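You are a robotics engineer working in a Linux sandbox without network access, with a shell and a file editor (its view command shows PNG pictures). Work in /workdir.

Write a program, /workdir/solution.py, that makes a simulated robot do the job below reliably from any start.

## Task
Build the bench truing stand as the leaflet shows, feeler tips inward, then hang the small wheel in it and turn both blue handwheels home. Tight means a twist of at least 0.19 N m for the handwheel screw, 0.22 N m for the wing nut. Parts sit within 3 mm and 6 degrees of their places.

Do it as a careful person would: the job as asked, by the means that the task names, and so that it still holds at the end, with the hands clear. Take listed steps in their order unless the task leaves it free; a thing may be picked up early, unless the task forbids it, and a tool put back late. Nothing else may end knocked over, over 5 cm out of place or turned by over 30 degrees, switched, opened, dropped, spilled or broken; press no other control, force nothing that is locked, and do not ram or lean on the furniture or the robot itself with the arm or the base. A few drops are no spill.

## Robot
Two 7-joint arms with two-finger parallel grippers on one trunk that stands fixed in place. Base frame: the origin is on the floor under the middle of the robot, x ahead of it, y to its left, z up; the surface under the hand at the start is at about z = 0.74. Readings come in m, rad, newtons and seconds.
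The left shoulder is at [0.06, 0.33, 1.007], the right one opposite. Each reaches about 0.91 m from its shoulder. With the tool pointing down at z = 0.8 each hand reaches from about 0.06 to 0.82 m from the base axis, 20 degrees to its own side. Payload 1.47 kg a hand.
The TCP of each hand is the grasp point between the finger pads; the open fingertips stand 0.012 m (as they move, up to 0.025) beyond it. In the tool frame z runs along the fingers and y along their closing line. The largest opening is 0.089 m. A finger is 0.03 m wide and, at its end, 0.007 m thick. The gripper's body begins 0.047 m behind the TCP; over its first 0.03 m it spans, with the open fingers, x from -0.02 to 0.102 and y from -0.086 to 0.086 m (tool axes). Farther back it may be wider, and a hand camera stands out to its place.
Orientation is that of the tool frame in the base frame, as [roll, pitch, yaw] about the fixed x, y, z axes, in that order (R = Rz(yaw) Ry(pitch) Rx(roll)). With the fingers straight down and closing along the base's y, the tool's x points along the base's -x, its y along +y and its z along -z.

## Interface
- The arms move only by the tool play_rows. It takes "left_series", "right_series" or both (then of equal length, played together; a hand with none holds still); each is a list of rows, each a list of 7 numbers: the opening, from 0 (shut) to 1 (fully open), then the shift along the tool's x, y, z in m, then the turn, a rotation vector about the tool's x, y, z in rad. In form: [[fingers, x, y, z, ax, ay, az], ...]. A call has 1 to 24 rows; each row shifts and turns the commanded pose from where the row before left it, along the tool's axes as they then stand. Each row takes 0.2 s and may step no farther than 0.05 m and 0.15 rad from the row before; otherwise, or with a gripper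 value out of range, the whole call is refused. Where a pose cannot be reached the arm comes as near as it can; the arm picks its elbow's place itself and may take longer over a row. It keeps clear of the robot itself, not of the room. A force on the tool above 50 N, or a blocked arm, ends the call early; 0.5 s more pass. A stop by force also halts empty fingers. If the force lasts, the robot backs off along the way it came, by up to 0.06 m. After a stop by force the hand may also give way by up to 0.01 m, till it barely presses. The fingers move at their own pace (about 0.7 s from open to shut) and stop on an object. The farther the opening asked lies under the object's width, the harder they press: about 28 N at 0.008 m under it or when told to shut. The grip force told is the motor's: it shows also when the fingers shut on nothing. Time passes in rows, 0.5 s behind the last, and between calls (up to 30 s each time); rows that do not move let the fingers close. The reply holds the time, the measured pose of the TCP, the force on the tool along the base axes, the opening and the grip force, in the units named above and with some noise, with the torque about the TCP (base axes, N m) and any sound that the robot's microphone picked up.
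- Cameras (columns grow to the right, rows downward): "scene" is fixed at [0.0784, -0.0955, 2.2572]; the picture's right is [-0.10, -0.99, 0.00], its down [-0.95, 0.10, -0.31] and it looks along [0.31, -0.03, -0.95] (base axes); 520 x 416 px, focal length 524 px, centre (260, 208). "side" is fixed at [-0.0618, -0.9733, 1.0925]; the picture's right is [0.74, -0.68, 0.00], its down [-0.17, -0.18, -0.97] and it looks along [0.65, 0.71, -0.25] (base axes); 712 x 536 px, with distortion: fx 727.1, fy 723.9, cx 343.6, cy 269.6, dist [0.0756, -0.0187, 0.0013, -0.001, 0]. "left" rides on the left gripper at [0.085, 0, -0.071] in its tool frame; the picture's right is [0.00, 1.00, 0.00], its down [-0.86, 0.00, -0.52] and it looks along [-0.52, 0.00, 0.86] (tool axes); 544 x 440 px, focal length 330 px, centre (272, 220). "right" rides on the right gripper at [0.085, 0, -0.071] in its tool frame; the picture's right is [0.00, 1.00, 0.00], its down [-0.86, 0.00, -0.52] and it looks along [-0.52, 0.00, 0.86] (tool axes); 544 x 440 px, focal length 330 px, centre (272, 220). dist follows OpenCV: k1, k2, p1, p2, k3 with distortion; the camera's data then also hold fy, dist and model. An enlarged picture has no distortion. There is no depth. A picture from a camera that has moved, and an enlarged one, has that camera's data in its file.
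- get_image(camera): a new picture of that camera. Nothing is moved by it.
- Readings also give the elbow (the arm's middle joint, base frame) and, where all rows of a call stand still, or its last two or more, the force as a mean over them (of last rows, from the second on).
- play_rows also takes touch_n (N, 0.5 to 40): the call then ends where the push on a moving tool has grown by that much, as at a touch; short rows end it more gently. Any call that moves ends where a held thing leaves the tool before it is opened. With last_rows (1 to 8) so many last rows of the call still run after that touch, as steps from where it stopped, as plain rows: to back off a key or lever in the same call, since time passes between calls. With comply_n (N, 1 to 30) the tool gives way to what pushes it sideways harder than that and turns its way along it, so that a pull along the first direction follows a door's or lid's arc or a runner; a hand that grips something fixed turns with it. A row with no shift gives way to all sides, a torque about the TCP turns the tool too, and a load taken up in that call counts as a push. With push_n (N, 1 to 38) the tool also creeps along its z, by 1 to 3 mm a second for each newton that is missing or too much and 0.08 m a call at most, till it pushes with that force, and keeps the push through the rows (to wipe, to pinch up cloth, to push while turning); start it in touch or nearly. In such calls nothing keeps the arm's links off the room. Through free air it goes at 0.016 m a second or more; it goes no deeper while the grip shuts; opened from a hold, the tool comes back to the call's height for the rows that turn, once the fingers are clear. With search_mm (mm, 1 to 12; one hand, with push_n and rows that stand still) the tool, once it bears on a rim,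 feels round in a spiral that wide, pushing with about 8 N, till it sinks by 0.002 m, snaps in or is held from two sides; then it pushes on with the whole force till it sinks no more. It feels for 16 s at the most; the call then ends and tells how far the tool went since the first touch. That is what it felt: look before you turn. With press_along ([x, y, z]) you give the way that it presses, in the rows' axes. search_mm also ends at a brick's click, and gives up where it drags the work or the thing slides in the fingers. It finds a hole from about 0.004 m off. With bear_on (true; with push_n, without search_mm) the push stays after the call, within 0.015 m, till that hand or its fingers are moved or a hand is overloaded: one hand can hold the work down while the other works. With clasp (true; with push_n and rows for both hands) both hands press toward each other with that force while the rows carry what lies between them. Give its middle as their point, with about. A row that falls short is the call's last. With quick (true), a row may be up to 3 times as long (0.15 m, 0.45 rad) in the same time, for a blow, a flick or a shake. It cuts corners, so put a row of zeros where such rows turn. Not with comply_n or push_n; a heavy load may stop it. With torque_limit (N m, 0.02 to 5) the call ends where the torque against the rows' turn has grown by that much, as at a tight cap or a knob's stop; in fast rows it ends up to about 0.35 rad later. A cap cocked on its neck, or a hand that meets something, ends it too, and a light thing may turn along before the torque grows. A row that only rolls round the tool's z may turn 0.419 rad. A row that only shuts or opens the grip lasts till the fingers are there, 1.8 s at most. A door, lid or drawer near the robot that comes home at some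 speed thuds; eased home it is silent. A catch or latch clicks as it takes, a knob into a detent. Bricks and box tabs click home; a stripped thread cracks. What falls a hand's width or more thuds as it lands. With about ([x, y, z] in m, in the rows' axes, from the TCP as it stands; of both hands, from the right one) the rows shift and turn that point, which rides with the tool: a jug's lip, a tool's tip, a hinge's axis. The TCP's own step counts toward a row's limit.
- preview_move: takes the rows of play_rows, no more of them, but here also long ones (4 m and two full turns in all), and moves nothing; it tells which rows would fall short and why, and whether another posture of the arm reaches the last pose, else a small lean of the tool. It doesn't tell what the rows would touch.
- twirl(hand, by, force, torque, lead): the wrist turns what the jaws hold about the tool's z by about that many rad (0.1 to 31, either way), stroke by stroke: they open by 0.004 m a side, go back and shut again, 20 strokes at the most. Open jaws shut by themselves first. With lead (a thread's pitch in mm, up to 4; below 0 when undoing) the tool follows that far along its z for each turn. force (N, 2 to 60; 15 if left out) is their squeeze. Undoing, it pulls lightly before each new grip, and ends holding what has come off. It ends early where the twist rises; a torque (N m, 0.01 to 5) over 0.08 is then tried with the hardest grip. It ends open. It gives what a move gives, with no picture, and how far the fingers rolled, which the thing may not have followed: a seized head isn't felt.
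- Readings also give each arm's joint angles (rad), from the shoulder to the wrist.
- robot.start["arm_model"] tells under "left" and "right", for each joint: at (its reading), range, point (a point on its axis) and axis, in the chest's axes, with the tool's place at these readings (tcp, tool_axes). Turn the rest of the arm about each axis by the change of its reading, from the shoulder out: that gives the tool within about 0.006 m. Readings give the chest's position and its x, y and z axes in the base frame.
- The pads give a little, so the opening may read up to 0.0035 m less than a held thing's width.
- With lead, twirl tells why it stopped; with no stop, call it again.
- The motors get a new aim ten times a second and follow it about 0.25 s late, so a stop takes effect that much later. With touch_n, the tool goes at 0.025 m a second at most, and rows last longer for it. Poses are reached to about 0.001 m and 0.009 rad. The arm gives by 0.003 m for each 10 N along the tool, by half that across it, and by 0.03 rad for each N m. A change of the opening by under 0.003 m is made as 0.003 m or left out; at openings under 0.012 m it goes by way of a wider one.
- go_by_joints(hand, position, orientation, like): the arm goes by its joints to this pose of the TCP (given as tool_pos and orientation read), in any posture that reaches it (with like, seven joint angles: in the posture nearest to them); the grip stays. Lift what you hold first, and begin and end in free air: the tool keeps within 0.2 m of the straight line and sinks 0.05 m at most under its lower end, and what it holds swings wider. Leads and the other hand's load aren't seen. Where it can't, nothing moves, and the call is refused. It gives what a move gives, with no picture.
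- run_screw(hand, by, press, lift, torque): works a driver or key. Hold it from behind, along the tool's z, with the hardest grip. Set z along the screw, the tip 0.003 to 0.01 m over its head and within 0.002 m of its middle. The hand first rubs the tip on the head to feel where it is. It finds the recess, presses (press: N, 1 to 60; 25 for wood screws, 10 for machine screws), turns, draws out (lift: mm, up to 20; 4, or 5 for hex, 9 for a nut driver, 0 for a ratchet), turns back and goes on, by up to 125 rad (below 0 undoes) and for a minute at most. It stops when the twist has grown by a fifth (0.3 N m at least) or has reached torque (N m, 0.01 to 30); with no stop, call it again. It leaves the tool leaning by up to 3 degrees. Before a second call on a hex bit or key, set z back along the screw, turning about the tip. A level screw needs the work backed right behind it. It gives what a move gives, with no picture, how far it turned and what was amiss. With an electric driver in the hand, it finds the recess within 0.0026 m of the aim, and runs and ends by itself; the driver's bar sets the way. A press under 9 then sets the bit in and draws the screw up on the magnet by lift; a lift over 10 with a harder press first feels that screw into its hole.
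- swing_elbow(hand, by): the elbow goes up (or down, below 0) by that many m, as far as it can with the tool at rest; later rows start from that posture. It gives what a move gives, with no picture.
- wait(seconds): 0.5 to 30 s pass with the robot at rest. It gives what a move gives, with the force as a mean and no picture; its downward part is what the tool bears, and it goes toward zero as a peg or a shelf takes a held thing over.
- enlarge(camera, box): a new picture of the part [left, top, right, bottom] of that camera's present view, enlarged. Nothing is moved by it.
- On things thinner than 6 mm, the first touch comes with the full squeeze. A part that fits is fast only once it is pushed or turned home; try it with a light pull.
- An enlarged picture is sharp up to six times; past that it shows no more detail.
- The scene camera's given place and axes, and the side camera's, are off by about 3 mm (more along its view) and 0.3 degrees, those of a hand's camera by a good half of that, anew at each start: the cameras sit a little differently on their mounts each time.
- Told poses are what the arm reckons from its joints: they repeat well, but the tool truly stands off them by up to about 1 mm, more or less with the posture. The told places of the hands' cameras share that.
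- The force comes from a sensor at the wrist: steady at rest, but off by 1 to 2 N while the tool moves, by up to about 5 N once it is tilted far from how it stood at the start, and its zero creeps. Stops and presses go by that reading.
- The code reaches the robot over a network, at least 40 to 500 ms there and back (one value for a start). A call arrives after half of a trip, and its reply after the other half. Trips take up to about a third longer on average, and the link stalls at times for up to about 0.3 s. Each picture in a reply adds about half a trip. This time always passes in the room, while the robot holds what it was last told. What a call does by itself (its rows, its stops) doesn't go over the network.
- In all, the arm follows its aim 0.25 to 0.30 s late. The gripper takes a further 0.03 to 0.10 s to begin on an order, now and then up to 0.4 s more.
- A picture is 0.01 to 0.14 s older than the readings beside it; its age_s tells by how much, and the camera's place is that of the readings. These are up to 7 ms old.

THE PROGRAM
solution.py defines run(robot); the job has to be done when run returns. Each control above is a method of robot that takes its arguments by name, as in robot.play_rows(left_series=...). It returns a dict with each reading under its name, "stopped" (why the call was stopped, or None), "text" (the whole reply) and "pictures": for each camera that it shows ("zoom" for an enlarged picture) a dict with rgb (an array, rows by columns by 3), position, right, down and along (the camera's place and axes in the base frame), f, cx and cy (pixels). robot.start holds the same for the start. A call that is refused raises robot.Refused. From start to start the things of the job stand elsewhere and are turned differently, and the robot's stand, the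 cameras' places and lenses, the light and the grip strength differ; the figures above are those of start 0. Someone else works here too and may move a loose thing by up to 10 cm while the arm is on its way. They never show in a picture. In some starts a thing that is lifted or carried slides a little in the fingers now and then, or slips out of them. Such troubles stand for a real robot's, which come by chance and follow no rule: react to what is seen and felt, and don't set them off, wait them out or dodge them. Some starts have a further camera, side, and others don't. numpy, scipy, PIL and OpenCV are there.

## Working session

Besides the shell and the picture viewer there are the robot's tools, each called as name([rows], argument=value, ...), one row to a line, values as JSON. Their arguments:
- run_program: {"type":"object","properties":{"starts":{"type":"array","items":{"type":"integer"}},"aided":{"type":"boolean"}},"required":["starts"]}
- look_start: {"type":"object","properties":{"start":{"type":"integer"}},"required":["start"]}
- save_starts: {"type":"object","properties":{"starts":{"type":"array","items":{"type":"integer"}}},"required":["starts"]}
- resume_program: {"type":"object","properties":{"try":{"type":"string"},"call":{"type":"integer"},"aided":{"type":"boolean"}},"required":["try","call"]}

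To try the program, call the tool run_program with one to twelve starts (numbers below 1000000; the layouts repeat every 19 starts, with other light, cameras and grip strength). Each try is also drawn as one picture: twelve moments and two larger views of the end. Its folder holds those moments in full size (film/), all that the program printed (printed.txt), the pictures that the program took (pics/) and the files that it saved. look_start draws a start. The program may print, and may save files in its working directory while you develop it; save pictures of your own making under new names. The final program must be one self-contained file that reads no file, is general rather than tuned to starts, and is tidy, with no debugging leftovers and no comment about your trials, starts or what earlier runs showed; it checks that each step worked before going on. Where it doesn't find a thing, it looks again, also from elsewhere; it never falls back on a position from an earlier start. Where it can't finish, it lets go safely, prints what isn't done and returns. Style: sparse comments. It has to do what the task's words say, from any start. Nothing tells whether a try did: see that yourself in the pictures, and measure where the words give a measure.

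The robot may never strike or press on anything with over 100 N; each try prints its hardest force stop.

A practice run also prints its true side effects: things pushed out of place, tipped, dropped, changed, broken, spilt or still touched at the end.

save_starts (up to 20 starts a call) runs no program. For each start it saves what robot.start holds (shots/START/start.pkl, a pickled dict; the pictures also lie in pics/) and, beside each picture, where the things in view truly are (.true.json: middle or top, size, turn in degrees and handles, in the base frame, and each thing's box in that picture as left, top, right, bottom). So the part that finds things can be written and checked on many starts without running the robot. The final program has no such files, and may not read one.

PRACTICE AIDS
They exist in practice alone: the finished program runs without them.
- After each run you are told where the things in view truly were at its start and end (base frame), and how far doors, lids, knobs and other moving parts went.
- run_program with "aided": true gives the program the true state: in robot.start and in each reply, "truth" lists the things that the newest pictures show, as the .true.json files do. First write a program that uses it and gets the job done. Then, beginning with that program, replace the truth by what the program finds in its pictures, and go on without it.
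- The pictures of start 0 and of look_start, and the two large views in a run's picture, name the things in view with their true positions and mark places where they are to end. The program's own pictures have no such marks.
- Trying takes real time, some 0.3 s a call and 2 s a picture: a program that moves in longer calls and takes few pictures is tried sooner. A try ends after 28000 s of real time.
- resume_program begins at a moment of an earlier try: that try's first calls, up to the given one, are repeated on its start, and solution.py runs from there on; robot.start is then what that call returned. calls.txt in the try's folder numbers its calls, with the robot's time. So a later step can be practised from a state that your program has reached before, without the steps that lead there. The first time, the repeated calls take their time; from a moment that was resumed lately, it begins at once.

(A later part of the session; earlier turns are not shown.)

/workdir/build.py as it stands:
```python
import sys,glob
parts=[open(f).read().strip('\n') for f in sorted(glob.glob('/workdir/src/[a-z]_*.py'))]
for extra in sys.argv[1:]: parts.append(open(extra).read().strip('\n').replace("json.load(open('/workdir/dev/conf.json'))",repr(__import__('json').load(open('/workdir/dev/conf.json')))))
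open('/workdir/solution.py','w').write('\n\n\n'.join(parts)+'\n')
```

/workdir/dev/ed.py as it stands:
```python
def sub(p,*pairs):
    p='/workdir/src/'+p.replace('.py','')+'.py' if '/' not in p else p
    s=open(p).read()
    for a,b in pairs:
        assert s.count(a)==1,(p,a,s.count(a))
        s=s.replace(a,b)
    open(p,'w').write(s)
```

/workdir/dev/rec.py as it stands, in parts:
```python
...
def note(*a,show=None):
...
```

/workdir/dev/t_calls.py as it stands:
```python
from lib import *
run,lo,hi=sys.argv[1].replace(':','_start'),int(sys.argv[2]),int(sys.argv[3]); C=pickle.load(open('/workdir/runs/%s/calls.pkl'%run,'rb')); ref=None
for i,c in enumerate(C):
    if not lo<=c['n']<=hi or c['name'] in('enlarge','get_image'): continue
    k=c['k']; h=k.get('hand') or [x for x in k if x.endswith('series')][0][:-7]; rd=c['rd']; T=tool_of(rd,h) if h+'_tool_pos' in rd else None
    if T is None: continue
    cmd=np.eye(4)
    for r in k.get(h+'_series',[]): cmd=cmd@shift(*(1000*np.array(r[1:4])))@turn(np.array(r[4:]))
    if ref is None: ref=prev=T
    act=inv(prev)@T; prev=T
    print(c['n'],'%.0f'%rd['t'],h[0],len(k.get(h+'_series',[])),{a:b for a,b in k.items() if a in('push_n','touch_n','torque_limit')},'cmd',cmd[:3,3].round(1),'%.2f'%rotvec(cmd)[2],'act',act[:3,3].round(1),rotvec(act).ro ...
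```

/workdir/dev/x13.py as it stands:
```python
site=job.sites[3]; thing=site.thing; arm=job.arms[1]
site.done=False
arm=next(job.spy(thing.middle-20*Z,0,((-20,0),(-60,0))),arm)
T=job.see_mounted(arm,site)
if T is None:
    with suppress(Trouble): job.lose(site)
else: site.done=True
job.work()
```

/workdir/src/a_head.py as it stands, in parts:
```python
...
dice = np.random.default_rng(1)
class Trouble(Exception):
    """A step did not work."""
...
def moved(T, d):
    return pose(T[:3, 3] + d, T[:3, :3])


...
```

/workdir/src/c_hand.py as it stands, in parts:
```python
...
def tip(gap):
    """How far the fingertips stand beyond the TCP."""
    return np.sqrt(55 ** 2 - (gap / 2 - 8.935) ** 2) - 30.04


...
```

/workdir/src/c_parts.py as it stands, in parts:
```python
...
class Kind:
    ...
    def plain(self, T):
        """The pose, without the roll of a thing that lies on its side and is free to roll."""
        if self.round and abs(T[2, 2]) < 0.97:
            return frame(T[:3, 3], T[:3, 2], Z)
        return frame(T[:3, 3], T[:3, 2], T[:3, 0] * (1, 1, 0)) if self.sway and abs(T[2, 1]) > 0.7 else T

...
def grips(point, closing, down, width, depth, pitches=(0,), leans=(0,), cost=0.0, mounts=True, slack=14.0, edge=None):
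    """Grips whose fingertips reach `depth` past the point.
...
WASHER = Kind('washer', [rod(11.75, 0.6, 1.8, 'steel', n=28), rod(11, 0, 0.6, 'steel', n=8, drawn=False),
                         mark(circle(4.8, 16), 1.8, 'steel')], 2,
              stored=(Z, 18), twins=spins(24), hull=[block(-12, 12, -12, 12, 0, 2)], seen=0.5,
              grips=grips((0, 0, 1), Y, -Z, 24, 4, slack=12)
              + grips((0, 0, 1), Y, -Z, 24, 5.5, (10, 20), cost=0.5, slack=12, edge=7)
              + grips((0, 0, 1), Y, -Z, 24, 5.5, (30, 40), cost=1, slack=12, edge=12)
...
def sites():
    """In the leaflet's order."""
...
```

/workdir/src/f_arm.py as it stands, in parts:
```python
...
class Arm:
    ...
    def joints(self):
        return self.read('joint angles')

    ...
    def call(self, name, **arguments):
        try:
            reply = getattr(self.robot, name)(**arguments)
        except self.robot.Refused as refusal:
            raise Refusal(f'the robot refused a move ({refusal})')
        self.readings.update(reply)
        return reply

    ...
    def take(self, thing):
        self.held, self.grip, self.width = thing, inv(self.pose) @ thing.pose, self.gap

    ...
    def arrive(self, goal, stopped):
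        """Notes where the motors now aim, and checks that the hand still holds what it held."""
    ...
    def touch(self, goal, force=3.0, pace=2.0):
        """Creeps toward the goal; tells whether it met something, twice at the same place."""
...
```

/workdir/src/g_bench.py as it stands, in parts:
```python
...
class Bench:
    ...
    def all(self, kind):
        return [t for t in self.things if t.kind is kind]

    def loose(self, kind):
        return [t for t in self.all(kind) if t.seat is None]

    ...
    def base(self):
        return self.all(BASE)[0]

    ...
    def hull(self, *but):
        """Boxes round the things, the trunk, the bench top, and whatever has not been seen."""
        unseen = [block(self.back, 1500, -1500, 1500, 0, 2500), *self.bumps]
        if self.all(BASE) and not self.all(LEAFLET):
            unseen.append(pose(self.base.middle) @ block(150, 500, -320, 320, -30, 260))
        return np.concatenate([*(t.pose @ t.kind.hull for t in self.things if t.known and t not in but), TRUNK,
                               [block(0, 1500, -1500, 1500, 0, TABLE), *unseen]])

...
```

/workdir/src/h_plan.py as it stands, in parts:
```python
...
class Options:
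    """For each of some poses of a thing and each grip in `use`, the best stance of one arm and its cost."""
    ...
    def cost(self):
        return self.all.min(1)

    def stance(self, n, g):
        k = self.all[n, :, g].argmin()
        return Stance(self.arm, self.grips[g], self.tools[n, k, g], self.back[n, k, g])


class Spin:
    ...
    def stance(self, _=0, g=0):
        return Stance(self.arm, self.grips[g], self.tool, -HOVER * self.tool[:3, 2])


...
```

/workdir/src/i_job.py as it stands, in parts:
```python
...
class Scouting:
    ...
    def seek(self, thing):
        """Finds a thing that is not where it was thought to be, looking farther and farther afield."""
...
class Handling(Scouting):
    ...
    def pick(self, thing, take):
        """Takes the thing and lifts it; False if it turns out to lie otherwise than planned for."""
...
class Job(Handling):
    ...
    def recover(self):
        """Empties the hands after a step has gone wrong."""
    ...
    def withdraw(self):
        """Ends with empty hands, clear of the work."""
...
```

```bash
cd /workdir; ./lg 042:108 0 400 240; ls runs/042_start108 | grep ov_
```

```text
132 resumed 249.10 249.10; 
133 pull False 23.20; === site 3; 
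136 held 0.80 0.74 (-0.4 0 -0.1) (0 -0.2 0); 
140 set down True (0.2 0.2 0.2 0.2) (0.9 -0 -0.2) (0.3 0.1 0.2) ERR (3.3 -2.1 -3.9); 
143 relocate washer 0.75 (-1.6 1.8 0) 0.01 ERR (0.9 -0.8 -0.5); plan washer right 10 True; 
146 relocate washer 0.77 (-0.3 0 -0) 0.01 ERR (0.6 -0.8 -0.5); 
155 gripped washer 13.60 (0.9 0.5 0.8) (0.6 -0.1 4); 
157 plan washer right 10 True; 
159 relocate washer 0.77 (1.4 2.1 0) 0.00 ERR (1 -0.7 -0.5); 
165 row 1 (right hand): the held thing left the tool; gripped washer 14.00 (0.3 0.9 0.8) (0.3 0.2 0.6); 
167 plan washer right 10 True; 
169 relocate washer 0.77 (0.1 0.4 0) 0.00 ERR (1.1 -1.3 -0.5); 
181 gripped washer 14.00 (0.9 -0.4 0.6) (1.3 -1.4 3.8); 
196 drag False True (0 25 0) (0.2 0.1 -0.8); 
205 seek washer (338 77 761) [(((336 54 761)), ((-0 0 1)))]; plan washer right 10 True; 
208 relocate washer 0.77 (0.5 -0.5 -0) 0.00 ERR (1.3 -0.8 -0.5); 
220 gripped washer 23.20 (-0.4 -0.9 -0.9) (0.6 -0.2 -0.2); 
225 held 0.79 0.72 (0.8 -0.1 0) (0 -0 0); stand 0.45 (-0.1 -0.1 -0.3) 0.08; aim (-0.7 0 -0.3) ERR (1.1 -0.4 -0.3) B (0.5 0 0.7); 
227 held 0.76 0.72 (-0.1 -0.3 -0.1) (0.1 -0.1 0.1); stand 0.42 (0 0.1 -0.5) -0.03; aim (0.1 -0.2 -0.2) ERR (0.6 0.3 0.1) B (0.4 0.1 0.5); 
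232 in -1.98 (-0.2 0.1 -2) (0.7 0 0.1); 
235 stand 0.49 (-0.1 -0.1 -0.2) 0.04; mounted 0.74 0.40 0.00 (-0.3 -0.2 0) 0.27 ERR (0.1 0.3 -0.3); 
242 stand 0.51 (-1.6 0.1 -1) 0.09; mounted 0.72 0.50 0.00 (-0.1 -0.3 -1.2) 0.10 ERR (-1.3 0.4 -2.3); === site 4; plan washer right 2 True; 
248 relocate washer 0.70 (0.2 -0.5 0) 0.01 ERR (0.9 -0.2 -0.1); 
255 gripped washer 23.20 (-0.5 0.6 0.5) (0.5 -0.1 -0.2); 
259 held 0.75 0.70 (-0.6 -0.1 0.1) (0 0.2 0); stand 0.64 (1 -0.4 -0.1) -0.02; aim (1.4 0.1 1) ERR (-0.1 -0.3 -0.5) B (0.2 -0.3 0.9); 
261 held 0.79 0.75 (-0.1 0 0) (-0 0.1 -0); stand 0.50 (-0.5 -0.6 -0.7) -0.02; aim (-0.4 -0.6 -0.5) ERR (0.4 -0.6 -0.4) B (-0.2 -0.9 0.4); 
266 in -0.86 (-0.4 0.3 -0.9) (0.4 -0.1 -0.3); 
269 stand 0.43 (0.4 0.2 -0.7) 0.13; mounted 0.75 0.80 0.00 (0.4 0.8 1.8) 0.86 ERR (0.6 0 1); 
272 stand 0.51 (-0.2 0.1 0.1) -0.08; mounted 0.72 0.48 0.00 (0.1 0.3 -1.2) 0.09 ERR (0 -0.4 -1.2); === site 5; 
ov_0140_setdown.png
ov_0143_relocate.png
ov_0146_relocate.png
ov_0159_relocate.png
ov_0169_relocate.png
ov_0205_seek.png
ov_0208_relocate.png
ov_0225_aim.png
ov_0227_aim.png
ov_0235_mounted.png
ov_0242_mounted.png
ov_0248_relocate.png
ov_0259_aim.png
ov_0261_aim.png
ov_0269_mounted.png
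ov_0272_mounted.png
```

```bash
cd /workdir; grep -A4 -E "plan washer \w+ (10|11|12|13) " runs/0[234]*/log.txt | grep -E "plan washer|gripped|blocked" | sed 's/runs.//; s/log.txt//' | cut -c1-130 | head -70; cd dev; python3 t_calls.py 042:108 146 157 | cut -c1-190;  python3 t_calls.py 042:108 208 222 | cut -c1-190
```

```text
039_start80/:[179 294s] plan washer right 10 True
039_start80/-[193 316s] gripped washer 13.70 [ 1.21 -0.93  0.89] [0.1 0.4 1.5]
039_start80/:[195 318s] plan washer right 10 True
039_start80/-[206 332s] gripped washer 13.90 [ 1.27 -0.12  0.39] [ 0.2 -0.9  4.6]
039_start80/:[208 335s] plan washer right 10 True
039_start80/-[221 351s] gripped washer 23.20 [ 0.72 -0.02 -1.21] [0.  0.2 1. ]
041_start103/:[180 291s] plan washer right 10 True
041_start103/-[200 319s] gripped washer 14.00 [ 0.16  1.55 -0.32] [-1.6  1.4  5.2]
041_start103/:[202 322s] plan washer right 10 True
041_start103/-[213 336s] gripped washer 23.10 [ 0.21 -0.19 -1.81] [-0.8  0.6  0.6]
041_start109/:[179 340s] plan washer left 10 True
041_start109/-[190 361s] gripped washer 23.00 [-0.24 -0.02 -1.27] [ 0.1  0.6 -0.1]
041_start109/:[197 372s] plan washer left 10 True
041_start109/-[214 401s] gripped washer 23.00 [ 0.37 -0.24 -1.1 ] [-0.3  0.4  0.4]
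042_start108/:[143 270s] plan washer right 10 True
042_start108/-[155 287s] gripped washer 13.60 [0.88 0.51 0.79] [ 0.6 -0.1  4. ]
042_start108/:[157 290s] plan washer right 10 True
042_start108/-[165 302s] gripped washer 14.00 [0.31 0.86 0.79] [0.3 0.2 0.6]
042_start108/:[167 305s] plan washer right 10 True
042_start108/-[181 324s] gripped washer 14.00 [ 0.87 -0.43  0.59] [ 1.3 -1.4  3.8]
042_start108/:[205 368s] plan washer right 10 True
042_start108/-[220 390s] gripped washer 23.20 [-0.43 -0.86 -0.91] [ 0.6 -0.2 -0.2]
147 276 r 9 {'touch_n': 6} cmd [ 0.  -0.3 41.7] 0.00 act [0. 0. 0.] [0. 0. 0.] at [0. 0. 0.] F [ 1. -0. -0.] g33.2 [ 0.78  0.21  0.09  2.41  1.17  0.42 -1.96] 
148 277 r 1 {} cmd [ 0.3 -0.5  0.4] 0.00 act [ 0.5 -0.3  0.6] [0. 0. 0.] at [-0.4  0.7 -0.3] F [1. 0. 0.] g33.2 [ 0.78  0.21  0.09  2.41  1.17  0.42 -1.96] 
149 279 r 4 {'touch_n': 4} cmd [-0.   0.   6.4] 0.00 act [ 0.2 -0.9  6.5] [ 0.   -0.01  0.  ] at [-1.9  3.9 -5.8] F [ 0.  0. -0.] g33.2 [ 0.78  0.23  0.1   2.4   1.17  0.41 -1.96] 
150 280 r 1 {} cmd [-0.4  0.6 -0.4] -0.00 act [-0.6  1.1 -0.4] [-0.    0.01 -0.  ] at [-0.7  3.4 -5.7] F [ 0.  0. -0.] g33.2 [ 0.78  0.23  0.1   2.4   1.19  0.41 -1.98] 
151 281 r 1 {} cmd [ 0.2 -0.5  0.1] 0.00 act [ 0.1 -0.1  0.1] [ 0. -0. -0.] at [-0.8  3.5 -5.7] F [ 0.  0. -0.] g33.2 [ 0.78  0.23  0.1   2.4   1.19  0.41 -1.98] 
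152 283 r 8 {'touch_n': 2} cmd [-3.  -0.   5.2] 0.00 act [-0.9  0.3  1.2] [0. 0. 0.] at [-0.5  3.4 -7.2] F [1. 0. 0.] g33.2 [ 0.78  0.24  0.1   2.4   1.19  0.41 -1.99]  row 5 (right hand): t
153 284 r 6 {'touch_n': 2} cmd [-2.2 -0.   3.9] -0.00 act [ 0.  -0.1  0. ] [0. 0. 0.] at [-0.6  3.4 -7.2] F [1. 0. 0.] g33.2 [ 0.78  0.24  0.1   2.4   1.2   0.41 -1.99]  row 3 (right hand): 
154 286 r 3 {} cmd [ 0.1  0.  -0.1] 0.00 act [ 1.  -0.6 -0.2] [-0.01 -0.   -0.  ] at [-1.3  4.  -6.5] F [1. 0. 0.] g24.0 [ 0.78  0.23  0.1   2.4   1.19  0.4  -1.98] 
155 287 r 1 {} cmd [0. 0. 0.] 0.00 act [ 0.6  1.  -1.5] [-0.  0. -0.] at [-0.3  4.  -4.9] F [ 1. -0.  4.] g13.6 [ 0.78  0.23  0.1   2.4   1.19  0.4  -1.98] 
156 289 r 1 {} cmd [0. 0. 0.] 0.00 act [-0.1 -0.2 -0.1] [ 0. -0.  0.] at [-0.5  3.8 -4.9] F [ 0. -0. -1.] g31.6 [ 0.78  0.23  0.1   2.4   1.18  0.4  -1.97] 
157 290 r 4 {} cmd [  0.6   0.3 -49.2] -0.00 act [ -0.8  -0.6 -47.4] [-0. -0.  0.] at [  3.3 -20.3  35.8] F [ 1.  0. -0.] g31.6 [ 0.76  0.07  0.06  2.47  1.02  0.48 -1.85] 
209 377 r 9 {'touch_n': 6} cmd [-0.5  0.4 41.3] -0.00 act [0. 0. 0.] [0. 0. 0.] at [0. 0. 0.] F [ 1.  0. -0.] g31.6 [ 0.76  0.22  0.1   2.39  1.11  0.46 -1.98] 
210 378 r 1 {} cmd [ 0.5  0.8 -0. ] 0.00 act [0.3 1.4 0. ] [-0.  0. -0.] at [1.3 0.6 0.1] F [ 0. -0. -0.] g31.6 [ 0.76  0.23  0.1   2.39  1.1   0.46 -1.97] 
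211 379 r 1 {} cmd [ 0.2 -0.6 -0.1] 0.00 act [ 0.5 -0.8 -0.6] [0. 0. 0.] at [0.5 0.5 0.9] F [ 0. -0. -1.] g31.6 [ 0.76  0.22  0.1   2.39  1.1   0.46 -1.97] 
212 380 r 1 {} cmd [-0.3  0.2  0.6] 0.00 act [-0.2 -0.2  0.9] [ 0.01 -0.    0.01] at [0.2 0.7 0. ] F [ 0.  0. -0.] g31.6 [ 0.76  0.23  0.1   2.38  1.08  0.47 -1.95] 
213 382 r 4 {'touch_n': 4} cmd [-0.  -0.   6.4] 0.00 act [-0.2 -0.1  6. ] [ 0. -0. -0.] at [-0.7  3.4 -5.3] F [ 1.  0. -1.] g31.6 [ 0.76  0.25  0.1   2.38  1.1   0.46 -1.97] 
214 382 r 1 {} cmd [0.1 0.6 0. ] -0.00 act [ 0.2  1.2 -0.1] [-0.01  0.   -0.01] at [ 0.4  3.8 -5.1] F [ 1.  0. -0.] g31.6 [ 0.76  0.25  0.11  2.38  1.12  0.44 -1.99] 
215 384 r 1 {} cmd [-0.1 -0.6  0.2] 0.00 act [ 0.4 -0.8  0.3] [0. 0. 0.] at [-0.5  4.1 -5.2] F [ 1. -0. -0.] g31.6 [ 0.76  0.25  0.11  2.38  1.12  0.44 -1.99] 
216 384 r 1 {} cmd [-0.5  0.2 -0.2] 0.00 act [-1.8  0.4 -0.2] [-0. -0.  0.] at [ 0.3  2.6 -5.9] F [ 1.  0. -0.] g31.6 [ 0.76  0.25  0.11  2.38  1.12  0.44 -1.99] 
217 386 r 8 {'touch_n': 2} cmd [-3.  -0.   5.2] -0.00 act [-0.2  0.1  0.3] [0. 0. 0.] at [ 0.4  2.6 -6.3] F [ 1. -0. -0.] g31.6 [ 0.76  0.25  0.11  2.38  1.13  0.44 -2.  ]  row 4 (right hand
218 387 r 7 {'touch_n': 2} cmd [-2.5 -0.   4.3] -0.00 act [0. 0. 0.] [0. 0. 0.] at [ 0.4  2.6 -6.3] F [ 1. -0.  0.] g31.6 [ 0.76  0.25  0.11  2.38  1.13  0.44 -2.  ]  row 3 (right hand): the
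219 389 r 3 {} cmd [ 0.  0. -0.] 0.00 act [-0.   0.  -0.4] [0. 0. 0.] at [ 0.5  2.4 -6. ] F [ 0. -1.  0.] g23.6 [ 0.76  0.25  0.11  2.38  1.12  0.44 -1.99] 
220 390 r 1 {} cmd [0. 0. 0.] 0.00 act [ 0.5 -1.   0.5] [0. 0. 0.] at [-0.6  2.8 -6.2] F [ 1. -0. -0.] g23.2 [ 0.76  0.25  0.11  2.38  1.12  0.44 -1.99] 
221 393 r 5 {} cmd [ 24.    0.  -41.6] 0.00 act [ 24.7   1.1 -40.6] [0. 0. 0.] at [ 0.1  4.1 41.3] F [ 0.  0. -1.] g23.2 [ 0.76  0.12  0.09  2.4   0.96  0.52 -1.81] 
222 396 r 0 {} cmd [0. 0. 0.] 0.00 act [40.8 24.9 24.8] [-0.19 -0.38  0.99] at [11.8 56.6 40.3] F [ 1. -0. -1.] g23.2 [0.93 0.3  0.04 2.07 0.13 0.7  0.03] 
```

```bash
cd /workdir/dev; cat > t_tmp.py <<'E'
from ed import sub
sub('i_job',("(tip(grip.width) - tip(arm.gap) - 0.3) * Z)","(tip(grip.width) - tip(arm.gap) - (PRESS[0] if kind is WASHER else 0.3)) * Z)"),
("STAND_SEEN = 0.25\n","STAND_SEEN = 0.25\nPRESS = [1.2]\n"))
sub('c_parts',("grips((0, 0, 1), Y, -Z, 24, 0.4, (30, 40), cost=4","grips((0, 0, 1), Y, -Z, 24, 0.4, (30, 40, 50), cost=4"))
E
python3 t_tmp.py; cat > x14.py <<'E'
site=job.sites[3]; thing=site.thing; arm=job.arms[1]; B=job.bench.base.pose
site.done=False; site.thing=None; thing.seat=None
arm.aim=arm.pose; arm.opening=14.0
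thing.pose=moved(B@site.seat,5*Z); arm.take(thing)
note('pull',arm.touch(moved(arm.aim,10*Z),12,4),arm.gap)
job.recover()
for rep in range(4):
    for g,p in (10,1.2),(11,1.2),(12,1.2),(10,2.2),(12,2.2),(12,0.3):
        PRESS[0]=p
        try:
            job.recover()
            if not thing.known: job.seek(thing)
            os_=[Options(a,WASHER,[WASHER.plain(thing.pose)],job.bench.hull(thing),48*Z) for a in job.arms]
            for o in os_: o.all+=dice.uniform(0,2,o.all.shape)
            o=min(os_,key=lambda o:o.cost[0,g]+3*o.arm.parked)
            if not np.isfinite(o.cost[0,g]): note('RESULT',g,p,'infeasible'); continue
            ok=job.pick(thing,o.stance(0,g))
            note('RESULT',g,p,ok,o.cost[0,10:])
        except Trouble as e: note('TROUBLE',e)
job.withdraw()
E
cd ..; echo '{"state":"041_start108/state_4_150.pkl","call":132,"script":"x14.py"}' > dev/conf.json; python3 build.py dev/rec.py
```

```text
(no output)
```

resume_program(try="041_start108", call=132, aided=true)

```text
start 108: the program ran to its end; ended at 477 s after 147 calls; force stops 0; side effects: none; picture: runs/043_start108/film.png
truly, at the start (base frame, m): stand base middle [0.418, -0.009, 0.762], turned -79.0 degrees; stand upright middle [0.483, -0.256, 0.823], turned 0.0 degrees; stand upright middle [0.569, 0.237, 0.823], turned 1.0 degrees; stud washer middle [0.656, -0.359, 0.759], turned -82.0 degrees; stud washer middle [0.601, -0.368, 0.759], turned -82.0 degrees; stud washer middle [0.547, -0.376, 0.759], turned -82.0 degrees; gauge bar middle [0.346, -0.424, 0.751], turned 10.0 degrees; rim feeler middle [0.492, -0.44, 0.785], turned 8.0 degrees; rim feeler middle [0.484, -0.385, 0.785], turned 8.0 degrees; small spoked wheel middle [0.615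, 0.358, 0.858], turned -169.0 degrees; wing nut middle [0.57, -0.511, 0.748], turned 98.0 degrees; wing nut middle [0.649, -0.278, 0.748], turned 77.0 degrees; wing nut middle [0.455, -0.508, 0.748], turned -5.0 degrees; handwheel screw middle [0.326, -0.286, 0.773], turned 178.0 degrees; handwheel screw middle [0.342, 0.263, 0.773], turned 32.0 degrees; wing nut board middle [0.576, -0.4, 0.754], turned -82.0 degrees
truly, at the end (base frame, m): stand base middle [0.418, -0.009, 0.762], turned -79.0 degrees; stand upright middle [0.497, -0.105, 0.849], turned -163.0 degrees; stand upright middle [0.456, 0.109, 0.849], turned 107.0 degrees; stud washer middle [0.656, -0.359, 0.759], turned -82.0 degrees; stud washer middle [0.601, -0.368, 0.759], turned -82.0 degrees; stud washer middle [0.38, 0.135, 0.761], turned -80.0 degrees; gauge bar middle [0.377, -0.016, 0.777], turned -79.0 degrees; rim feeler middle [0.492, -0.44, 0.785], turned 8.0 degrees; rim feeler middle [0.484, -0.385, 0.785], turned 8.0 degrees; small spoked wheel middle [0.615, 0.358, 0.858], turned -169.0 degrees; wing nut middle [0.57, -0.511, 0.748], turned 98.0 degrees; wing nut middle [0.649, -0.278, 0.748], turned 77.0 degrees; wing nut middle [0.455, -0.508, 0.748], turned -5.0 degrees; handwheel screw middle [0.326, -0.286, 0.773], turned 178.0 degrees; handwheel screw middle [0.342, 0.263, 0.773], turned 32.0 degrees; screw cradle middle [0.324, -0.292, 0.758], turned -100.0 degrees
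```

```bash
cd /workdir; ./lg 043:108 0 600 200
```

```text
132 resumed 249.10 249.10; 
133 pull False 23.20; 
136 held 0.82 0.74 (-0.3 0 -0.1) (0 -0.1 0); 
140 set down True (0.2 0.2 0.2 0.2) (0.7 0 0.1) (0.5 0.1 0.3) ERR (3.6 -2.1 -3.8); 
143 relocate washer 0.75 (-1.8 1.8 0) 0.01 ERR (0.7 -0.8 -0.5); 
146 relocate washer 0.77 (-0.2 0.1 -0) 0.01 ERR (0.5 -0.7 -0.5); 
152 gripped washer 23.20 (0.5 -0.4 -1) (0.4 -0.1 2.2); 
153 RESULT 10 1.20 True (3.1 4.4 6.3); 
155 reply go_by_joints stopped (right hand): the held thing left the tool; TROUBLE the washer has left the fingers; 
158 seek washer (367 115 829) [(((352 116 774)), ((-0.2 0.1 1)))]; 
161 relocate washer 0.77 (2.4 0.3 -13.1) 14.38 ERR (0.9 0 -0.5); RESULT 12 1.20 False (2.3 3 3.9); 
163 relocate washer 0.77 (-0.5 0 0) 0.00 ERR (0.5 0 -0.5); 
175 gripped washer 23.20 (-0.2 0.8 -0.9) (-0.5 -1.4 4.8); 
176 RESULT 10 2.20 True (2.5 4.2 5.5); 
178 held 0.78 0.70 (-0.8 -0.5 -0) (0.1 -0 0.1); 
181 set down False (4.5 4.5 4.5 4.5) (0.3 0.6 -2.3) (0.3 -0.2 0) ERR (-0.1 0.6 -0.4); 
184 relocate washer 0.77 (1.1 0.1 0) 0.04 ERR (0.2 0.5 -0.5); 
187 relocate washer 0.77 (-0.1 -0.3 -0) 0.00 ERR (0 0.1 -0.5); 
199 gripped washer 23.20 (-0.1 0.1 -1.2) (-0.5 -1.3 4.4); 
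200 RESULT 12 2.20 True (3.1 4.6 5.7); 
202 held 0.85 0.77 (-0.8 -0.2 0) (0.1 0 0.1); 
205 set down False (4.2 4.2 4.2 4.2) (-0 0.4 -3.1) (0.3 0 0) ERR (0.2 -0.3 -0.5); 
208 relocate washer 0.77 (0.4 0.1 -0) 0.11 ERR (0.5 0.5 -0.5); 
211 relocate washer 0.77 (-0.1 -0.2 0) 0.01 ERR (0.4 0.3 -0.5); 
220 gripped washer 23.20 (-0.1 0.1 -1.1) (0.2 0.2 0.1); 
221 RESULT 12 0.30 True (2.5 3.8 5.3); 
223 held 0.84 0.76 (-0.7 -0.2 0) (0.1 0 0.1); 
226 set down False (4.2 4.2 4.2 4.2) (-0.4 0.1 -3.1) (0.6 0 -0.2) ERR (0.2 0.2 -0.2); 
229 relocate washer 0.76 (0.1 -0.2 0) 0.01 ERR (0.3 0.2 -0.5); 
232 relocate washer 0.77 (-0.3 -0.4 0) 0.01 ERR (-0 -0.2 -0.5); 
241 gripped washer 23.20 (0.4 -0.4 -0.7) (0.4 -1.6 3.8); 
242 RESULT 10 1.20 True (2.7 4.3 5.2); 
244 held 0.75 0.68 (0.4 0 0.1) (-0 0.1 -0); 
248 set down True (0.1 0.1 0.1 0.1) (-0.3 0.3 0.2) (0.2 -0.3 0.1) ERR (0.5 -0.5 -0.6); 
251 relocate washer 0.77 (0.5 0.2 0) 0.11 ERR (0.7 -0.4 -0.5); 
254 relocate washer 0.77 (-0 0.1 -0) 0.00 ERR (0.6 -0.3 -0.5); 
266 gripped washer 23.20 (0.8 0.7 -0.9) (-0.2 -0.2 3.3); 
267 row 5 (right hand): the held thing left the tool; TROUBLE the washer has left the fingers; 
268 reply go_by_joints stopped (right hand): the held thing left the tool; 
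277 seek washer (379 135 808) [(((377 135 779)), ((-0 -0 1)))]; RESULT 12 1.20 infeasible; RESULT 10 2.20 infeasible; RESULT 12 2.20 infeasible; RESULT 12 0.30 infeasible; RESULT 10 1.20 infeasible; RESULT 11 1.20 infeasible; 
```

```bash
cd /workdir; grep -H "go_by_joints stopped\|met something" runs/0{37,38,39,41}*/log.txt | grep -v "held thing left" | cut -c1-220; echo; grep -H TROUBLE runs/0{39,41}*/log.txt | sed 's/.*TROUBLE//' | sort | uniq -c | sort -rn | cut -c1-200; cd dev; python3 t_calls.py 043:108 264 272 | cut -c1-250; python3 t_calls.py 043:108 151 157 | cut -c1-250
```

```text
runs/037_start56/log.txt:[228 456s]   reply go_by_joints stopped (right hand): the arm was blocked  
runs/038_start58/log.txt:[196 350s]   reply go_by_joints stopped (right hand): the force on the tool passed its limit at 50 N (the readings are from after the stop)  
runs/038_start58/log.txt:[197 354s]   reply go_by_joints stopped (right hand): the force on the tool passed its limit at 50 N (the readings are from after the stop)  
runs/038_start58/log.txt:[198 357s]   reply go_by_joints stopped (right hand): the force on the tool passed its limit at 55 N (the readings are from after the stop)  
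runs/038_start58/log.txt:[199 363s]   reply go_by_joints stopped (right hand): the force on the tool passed its limit at 74 N (the readings are from after the stop)  
runs/038_start58/log.txt:[200 370s]   reply go_by_joints stopped (right hand): the force on the tool passed its limit at 57 N (the readings are from after the stop)  
runs/038_start58/log.txt:[201 373s]   reply go_by_joints stopped (right hand): the force on the tool passed its limit at 51 N (the readings are from after the stop)  

     13  the wing nut has left the fingers
     10  the wing nut is nowhere to be seen
      5  there is no place to set the gauge bar down
      4  the washer has left the fingers
      4  no hand can bring the wing nut to its place
      2  the gauge bar has left the fingers
      2  the feeler has left the fingers
      1  the upright is not at its place
      1  the upright has left the fingers
      1  the right arm did not arrive (stopped in row 3 (right hand): the held thing left the tool; the commanded pose is now the measured one)
      1  the handwheel has left the fingers
      1  the gauge bar cannot be lined up with its place
      1  the feeler cannot be taken
264 450 r 6 {'touch_n': 2} cmd [-3.   0.   3.6] -0.00 act [0. 0. 0.] [0. 0. 0.] at [0. 0. 0.] F [ 0. -0.  0.] g32.8 [ 1.25  0.51 -0.11  2.01 -1.1   0.69  2.15]  row 4 (right hand): the force on the to
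265 452 r 3 {} cmd [-0.5  0.   0.6] 0.00 act [ 0.6  0.2 -0. ] [-0.   -0.   -0.01] at [ 0.4 -0.2  0.4] F [-1.  0.  3.] g24.0 [ 1.25  0.51 -0.11  2.01 -1.1   0.7   2.14] 
266 453 r 1 {} cmd [0. 0. 0.] 0.00 act [-0.  -0.2 -0. ] [-0. -0.  0.] at [0.4 0.  0.4] F [-0. -0.  3.] g23.2 [ 1.25  0.51 -0.11  2.01 -1.1   0.7   2.14] 
267 455 r 5 {} cmd [ 30.9  -0.  -36.8] 0.00 act [ 30.1   0.7 -36.1] [-0.  0. -0.] at [ 0.  -0.5 47.4] F [ 1.  0. -0.] g13.2 [ 1.24  0.41 -0.08  2.02 -1.03  0.76  2.04]  row 5 (right hand): the held thing left
268 456 r 0 {} cmd [0. 0. 0.] 0.00 act [ 1.8 -0.5 -0.7] [0. 0. 0.] at [ 1.  -0.1 49.1] F [1. 0. 1.] g13.2 [ 1.24  0.4  -0.08  2.02 -1.03  0.76  2.04] ight hand): the held thing left the tool
269 458 r 0 {} cmd [0. 0. 0.] 0.00 act [-1.9  0.5  0.6] [-0. -0. -0.] at [-0.1 -0.5 47.4] F [ 0.  0. -0.] g13.2 [ 1.23  0.4  -0.08  2.03 -1.03  0.76  2.04] 
270 460 r 0 {} cmd [0. 0. 0.] 0.00 act [131.4  78.2 -86.2] [-0.2  -0.24  0.21] at [ 38.2 -81.3 198.5] F [ 0.  0. -0.] g13.2 [ 1.07  0.13 -0.06  1.9  -0.51  1.13  1.58] 
151 282 r 3 {} cmd [-0.4 -0.   0.6] 0.00 act [0. 0. 0.] [0. 0. 0.] at [0. 0. 0.] F [ 0. -1.  3.] g23.2 [ 0.66  0.28  0.14  2.32  0.93  0.59 -2.08] 
152 283 r 1 {} cmd [0. 0. 0.] 0.00 act [-0.   0.1 -0. ] [-0.  0. -0.] at [0.1 0.  0. ] F [ 0. -0.  2.] g23.2 [ 0.66  0.28  0.14  2.32  0.93  0.58 -2.08] 
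153 285 r 5 {} cmd [ 24.    0.  -41.6] 0.00 act [ 23.5  -0.2 -40.3] [ 0. -0.  0.] at [-0.3  0.  46.7] F [ 1.  0. -1.] g23.2 [ 0.66  0.16  0.13  2.33  0.83  0.68 -1.96] 
154 289 r 0 {} cmd [0. 0. 0.] 0.00 act [12.6 16.5  9.8] [-0.25 -0.42  1.02] at [ 6.6 21.8 44.5] F [ 0. -0.  0.] g23.2 [ 0.89  0.24  0.06  2.17  0.05  0.71 -0.12] 
155 292 r 0 {} cmd [0. 0. 0.] 0.00 act [ 52.5   0.2 -22.1] [-0.22  0.38  0.85] at [34.2 65.6 68.3] F [-0.  1.  0.] g13.6 [ 1.1   0.25 -0.07  2.16 -0.59  0.53  1.35] ight hand): the held thing left the tool
156 294 r 0 {} cmd [0. 0. 0.] 0.00 act [-23.3  21.3 -92.6] [ 0.31  0.26 -0.84] at [-19.7  34.1 143.6] F [0. 0. 0.] g13.6 [ 0.9  -0.16  0.05  2.58 -0.66  0.1   0.51] 
157 296 r 1 {} cmd [0. 0. 0.] 0.00 act [ 0.8 -0.3  0.4] [-0.  0. -0.] at [-19.5  35.  143.7] F [ 1.  0. -0.] g88.8 [ 0.9  -0.16  0.05  2.58 -0.67  0.1   0.52] 
```

```bash
cd /workdir/dev; cat > t_tmp.py <<'E'
from ed import sub
sub('i_job',("(PRESS[0] if kind is WASHER else 0.3)","(1.5 if kind is WASHER else 0.3)"),("PRESS = [1.2]\n",""),
("        if grounded:  # the fingertips come forward as they close\n","        if grounded:  # the fingertips come forward as they close; unless they bear down they ride up on a washer\n"),
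('''        for thing in bench.loose(kind):
            thing.known = False
        raise Trouble(f'no hand''','''        for thing in bench.loose(kind):
            thing.known = False
        bench.bumps = []
        raise Trouble(f'no hand'''))
sub('f_arm',('''        stopped = self.call('go_by_joints', hand=self.side, position=((goal[:3, 3] - self.bias) / 1000).tolist(),
                            orientation=Rotation.from_matrix(goal[:3, :3]).as_euler('xyz').tolist(),
                            like=joints.tolist())['stopped']
        self.arrive(goal, stopped)
        return stopped
''','''        for _ in range(3):
            stopped = self.call('go_by_joints', hand=self.side, position=((goal[:3, 3] - self.bias) / 1000).tolist(),
                                orientation=Rotation.from_matrix(goal[:3, :3]).as_euler('xyz').tolist(),
                                like=joints.tolist())['stopped']
            self.arrive(goal, stopped)
            if 'left the tool' not in str(stopped):
                break
        return stopped
'''))
sub('c_parts',("grips((0, 0, 1), Y, -Z, 24, 0.4, (30, 40, 50), cost=4","grips((0, 0, 1), Y, -Z, 24, 0.4, (30, 40), cost=4"))
E
python3 t_tmp.py; cd ..; echo '{"state":"041_start108/state_4_150.pkl","call":150,"script":"x13.py","until":4}' > dev/conf.json; python3 build.py dev/rec.py
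```

```text
(no output)
```

resume_program(try="041_start108", call=150, aided=true)

```text
start 108: the program ran to its end; ended at 2012 s after 835 calls; force stops 0; side effects: none; picture: runs/044_start108/film.png
truly, at the start (base frame, m): stand base middle [0.418, -0.009, 0.762], turned -79.0 degrees; stand upright middle [0.483, -0.256, 0.823], turned 0.0 degrees; stand upright middle [0.569, 0.237, 0.823], turned 1.0 degrees; stud washer middle [0.656, -0.359, 0.759], turned -82.0 degrees; stud washer middle [0.601, -0.368, 0.759], turned -82.0 degrees; stud washer middle [0.547, -0.376, 0.759], turned -82.0 degrees; gauge bar middle [0.346, -0.424, 0.751], turned 10.0 degrees; rim feeler middle [0.492, -0.44, 0.785], turned 8.0 degrees; rim feeler middle [0.484, -0.385, 0.785], turned 8.0 degrees; small spoked wheel middle [0.615, 0.358, 0.858], turned -169.0 degrees; wing nut middle [0.57, -0.511, 0.748], turned 98.0 degrees; wing nut middle [0.649, -0.278, 0.748], turned 77.0 degrees; wing nut middle [0.455, -0.508, 0.748], turned -5.0 degrees; handwheel screw middle [0.326, -0.286, 0.773], turned 178.0 degrees; handwheel screw middle [0.342, 0.263, 0.773], turned 32.0 degrees; wing nut board middle [0.576, -0.4, 0.754], turned -82.0 degrees
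truly, at the end (base frame, m): stand base middle [0.418, -0.009, 0.762], turned -79.0 degrees; stand upright middle [0.497, -0.105, 0.849], turned -163.0 degrees; stand upright middle [0.456, 0.109, 0.849], turned 108.0 degrees; stud washer middle [0.656, -0.359, 0.759], turned -82.0 degrees; stud washer middle [0.601, -0.368, 0.759], turned -82.0 degrees; stud washer middle [0.452, 0.147, 0.782], turned -173.0 degrees; gauge bar middle [0.377, -0.016, 0.777], turned -79.0 degrees; rim feeler middle [0.492, -0.44, 0.785], turned 8.0 degrees; rim feeler middle [0.484, -0.385, 0.785], turned 8.0 degrees; small spoked wheel middle [0.615, 0.358, 0.858], turned -169.0 degrees; wing nut middle [0.57, -0.511, 0.748], turned 98.0 degrees; wing nut middle [0.649, -0.278, 0.748], turned 77.0 degrees; wing nut middle [0.455, -0.508, 0.748], turned -5.0 degrees; handwheel screw middle [0.326, -0.286, 0.773], turned 178.0 degrees; handwheel screw middle [0.342, 0.263, 0.773], turned 32.0 degrees; wing nut board middle [0.576, -0.4, 0.754], turned -82.0 degrees
truly, parts that move: light switch rocker turns from -7 (shut) to 7 (open) degrees: 7 at the start, 7 to 7 on the way, 7 at the end
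CAPPED
```

```bash
cd /workdir; ./lg 044:108 0 600 200; ls runs/044_start108 | grep ov_
```

```text
150 resumed 276.80 276.80; 
157 stand 0.43 (-1.5 0.3 -1.2) -0.04; mounted 0.12 1.30 0.00 (1.2 0.6 -0.8) 0.04 ERR (-3.3 3.2 -11); === site 3; 
159 seek washer (448 150 772) (); 
161 seek washer (448 150 772) (); 
163 seek washer (448 150 772) (); back off 20 (-0.4 -0 0.9) 3.82; 
172 seek washer (448 150 772) (); 
192 review base 0.80 (); review tray 0.84 (); review washer 0.00 (); review wheel 0.56 (); review handwheel 0.54 [((341 262 773))]; review handwheel 0.60 (); 
206 review base 0.75 (); review tray 0.79 (); review washer 0.00 (); review wheel 0.63 (); review handwheel 0.59 [((341 262 773))]; review handwheel 0.53 [((326 -286 773))]; 
212 seek washer (500 180 740) (); 
219 seek washer (340 180 740) (); 
221 seek washer (500 0 740) (); 
223 seek washer (340 0 740) (); 
226 seek washer (640 180 740) (); 
229 seek washer (500 360 740) (); 
232 seek washer (340 360 740) (); 
235 seek washer (640 0 740) (); 
238 seek washer (640 360 740) (); 
244 seek washer (500 -180 740) (); 
247 seek washer (340 -180 740) (); 
250 seek washer (640 -180 740) (); 
254 seek washer (500 540 740) (); 
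259 seek washer (340 540 740) (); 
264 seek washer (640 540 740) (); 
268 seek washer (500 -360 740) (); 
274 seek washer (340 -360 740) (); 
279 seek washer (640 -360 740) (); 
281 seek washer (500 -540 740) (); 
284 seek washer (340 -540 740) (); 
287 seek washer (640 -540 740) (); TROUBLE the washer is nowhere to be seen; === site trouble; 
293 seek washer (448 150 772) (); back off 20 (-0.4 -0 0.9) 3.82; 
301 seek washer (448 150 772) (); 
308 seek washer (448 150 772) (); 
310 seek washer (448 150 772) (); 
330 review base 0.82 (); review tray 0.83 (); review washer 0.00 (); review wheel 0.54 (); review handwheel 0.64 (); review handwheel 0.73 [((326 -286 773))]; 
344 review base 0.75 (); review tray 0.81 (); review washer 0.00 (); review wheel 0.64 (); review handwheel 0.58 [((343 263 773))]; review handwheel 0.72 (); 
347 seek washer (500 180 740) (); 
354 seek washer (340 180 740) (); 
357 seek washer (500 0 740) (); 
362 seek washer (340 0 740) (); 
366 seek washer (640 180 740) (); 
369 seek washer (500 360 740) (); 
375 seek washer (340 360 740) (); 
378 seek washer (640 0 740) (); 
382 seek washer (640 360 740) (); 
386 seek washer (500 -180 740) (); 
392 seek washer (340 -180 740) (); 
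398 seek washer (640 -180 740) (); 
402 seek washer (500 540 740) (); 
405 seek washer (340 540 740) (); 
408 seek washer (640 540 740) (); 
412 seek washer (500 -360 740) (); 
417 seek washer (340 -360 740) (); 
423 seek washer (640 -360 740) (); 
426 seek washer (500 -540 740) (); 
428 seek washer (340 -540 740) (); 
431 seek washer (640 -540 740) (); TROUBLE the washer is nowhere to be seen; === site trouble; 
436 seek washer (448 150 772) (); 
438 seek washer (448 150 772) (); 
440 seek washer (448 150 772) (); back off 20 (-0.4 -0 0.9) 3.82; 
448 seek washer (448 150 772) (); 
468 review base 0.81 (); review tray 0.82 (); review washer 0.00 (); review wheel 0.54 (); review handwheel 0.62 (); review handwheel 0.74 (); 
482 review base 0.77 (); review tray 0.79 (); review washer 0.00 (); review wheel 0.62 (); review handwheel 0.62 (); review handwheel 0.72 (); 
488 seek washer (500 180 740) (); 
495 seek washer (340 180 740) (); 
497 seek washer (500 0 740) (); 
499 seek washer (340 0 740) (); 
502 seek washer (640 180 740) (); 
505 seek washer (500 360 740) (); 
508 seek washer (340 360 740) (); 
511 seek washer (640 0 740) (); 
515 seek washer (640 360 740) (); 
521 seek washer (500 -180 740) (); 
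524 seek washer (340 -180 740) (); 
527 seek washer (640 -180 740) (); 
531 seek washer (500 540 740) (); 
536 seek washer (340 540 740) (); 
541 seek washer (640 540 740) (); 
545 seek washer (500 -360 740) (); 
551 seek washer (340 -360 740) (); 
556 seek washer (640 -360 740) (); 
558 seek washer (500 -540 740) (); 
561 seek washer (340 -540 740) (); 
564 seek washer (640 -540 740) (); TROUBLE the washer is nowhere to be seen; === site trouble; 
570 seek washer (448 150 772) (); back off 20 (-0.4 -0 0.9) 3.82; 
578 seek washer (448 150 772) (); 
585 seek washer (448 150 772) (); 
587 seek washer (448 150 772) (); 
ov_0157_mounted.png
ov_0159_seek.png
ov_0161_seek.png
ov_0163_seek.png
ov_0172_seek.png
ov_0212_seek.png
ov_0219_seek.png
ov_0221_seek.png
ov_0223_seek.png
ov_0226_seek.png
ov_0229_seek.png
ov_0232_seek.png
ov_0235_seek.png
ov_0238_seek.png
ov_0244_seek.png
ov_0247_seek.png
ov_0250_seek.png
ov_0254_seek.png
ov_0259_seek.png
ov_0264_seek.png
ov_0268_seek.png
ov_0274_seek.png
ov_0279_seek.png
ov_0281_seek.png
ov_0284_seek.png
ov_0287_seek.png
ov_0293_seek.png
ov_0301_seek.png
ov_0308_seek.png
ov_0310_seek.png
ov_0347_seek.png
ov_0354_seek.png
ov_0357_seek.png
ov_0362_seek.png
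ov_0366_seek.png
ov_0369_seek.png
ov_0375_seek.png
ov_0378_seek.png
ov_0382_seek.png
ov_0386_seek.png
ov_0392_seek.png
ov_0398_seek.png
ov_0402_seek.png
ov_0405_seek.png
ov_0408_seek.png
ov_0412_seek.png
ov_0417_seek.png
ov_0423_seek.png
ov_0426_seek.png
ov_0428_seek.png
ov_0431_seek.png
ov_0436_seek.png
ov_0438_seek.png
ov_0440_seek.png
ov_0448_seek.png
ov_0488_seek.png
ov_0495_seek.png
ov_0497_seek.png
ov_0499_seek.png
ov_0502_seek.png
ov_0505_seek.png
ov_0508_seek.png
ov_0511_seek.png
ov_0515_seek.png
ov_0521_seek.png
ov_0524_seek.png
ov_0527_seek.png
ov_0531_seek.png
ov_0536_seek.png
ov_0541_seek.png
ov_0545_seek.png
ov_0551_seek.png
ov_0556_seek.png
ov_0558_seek.png
ov_0561_seek.png
ov_0564_seek.png
ov_0570_seek.png
ov_0578_seek.png
ov_0585_seek.png
ov_0587_seek.png
ov_0624_seek.png
ov_0631_seek.png
ov_0634_seek.png
ov_0639_seek.png
ov_0643_seek.png
ov_0646_seek.png
ov_0652_seek.png
ov_0655_seek.png
ov_0659_seek.png
ov_0663_seek.png
ov_0669_seek.png
ov_0675_seek.png
ov_0679_seek.png
ov_0682_seek.png
ov_0685_seek.png
ov_0689_seek.png
ov_0694_seek.png
ov_0700_seek.png
ov_0703_seek.png
ov_0705_seek.png
ov_0708_seek.png
ov_0713_seek.png
ov_0715_seek.png
ov_0717_seek.png
ov_0725_seek.png
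ov_0765_seek.png
ov_0772_seek.png
ov_0774_seek.png
ov_0776_seek.png
ov_0779_seek.png
ov_0783_seek.png
ov_0786_seek.png
ov_0789_seek.png
ov_0792_seek.png
ov_0798_seek.png
ov_0801_seek.png
ov_0804_seek.png
ov_0808_seek.png
ov_0813_seek.png
ov_0818_seek.png
ov_0822_seek.png
ov_0828_seek.png
ov_0833_seek.png
ov_0835_seek.png
ov_0838_seek.png
ov_0841_seek.png
ov_0847_seek.png
ov_0855_seek.png
ov_0862_seek.png
ov_0864_seek.png
ov_0901_seek.png
ov_0908_seek.png
ov_0911_seek.png
ov_0916_seek.png
ov_0920_seek.png
ov_0923_seek.png
ov_0929_seek.png
ov_0932_seek.png
ov_0936_seek.png
ov_0940_seek.png
ov_0946_seek.png
ov_0952_seek.png
ov_0956_seek.png
ov_0959_seek.png
ov_0962_seek.png
ov_0966_seek.png
ov_0971_seek.png
ov_0977_seek.png
ov_0980_seek.png
ov_0982_seek.png
ov_0985_seek.png
```

```bash
cd /workdir; ./mm 3 0.9 044_start108/ov_0157* 044_start108/ov_0159* 044_start108/ov_0161*
```

```text
['ov_0157_mounted.png', 'ov_0159_seek.png', 'ov_0161_seek.png']
```

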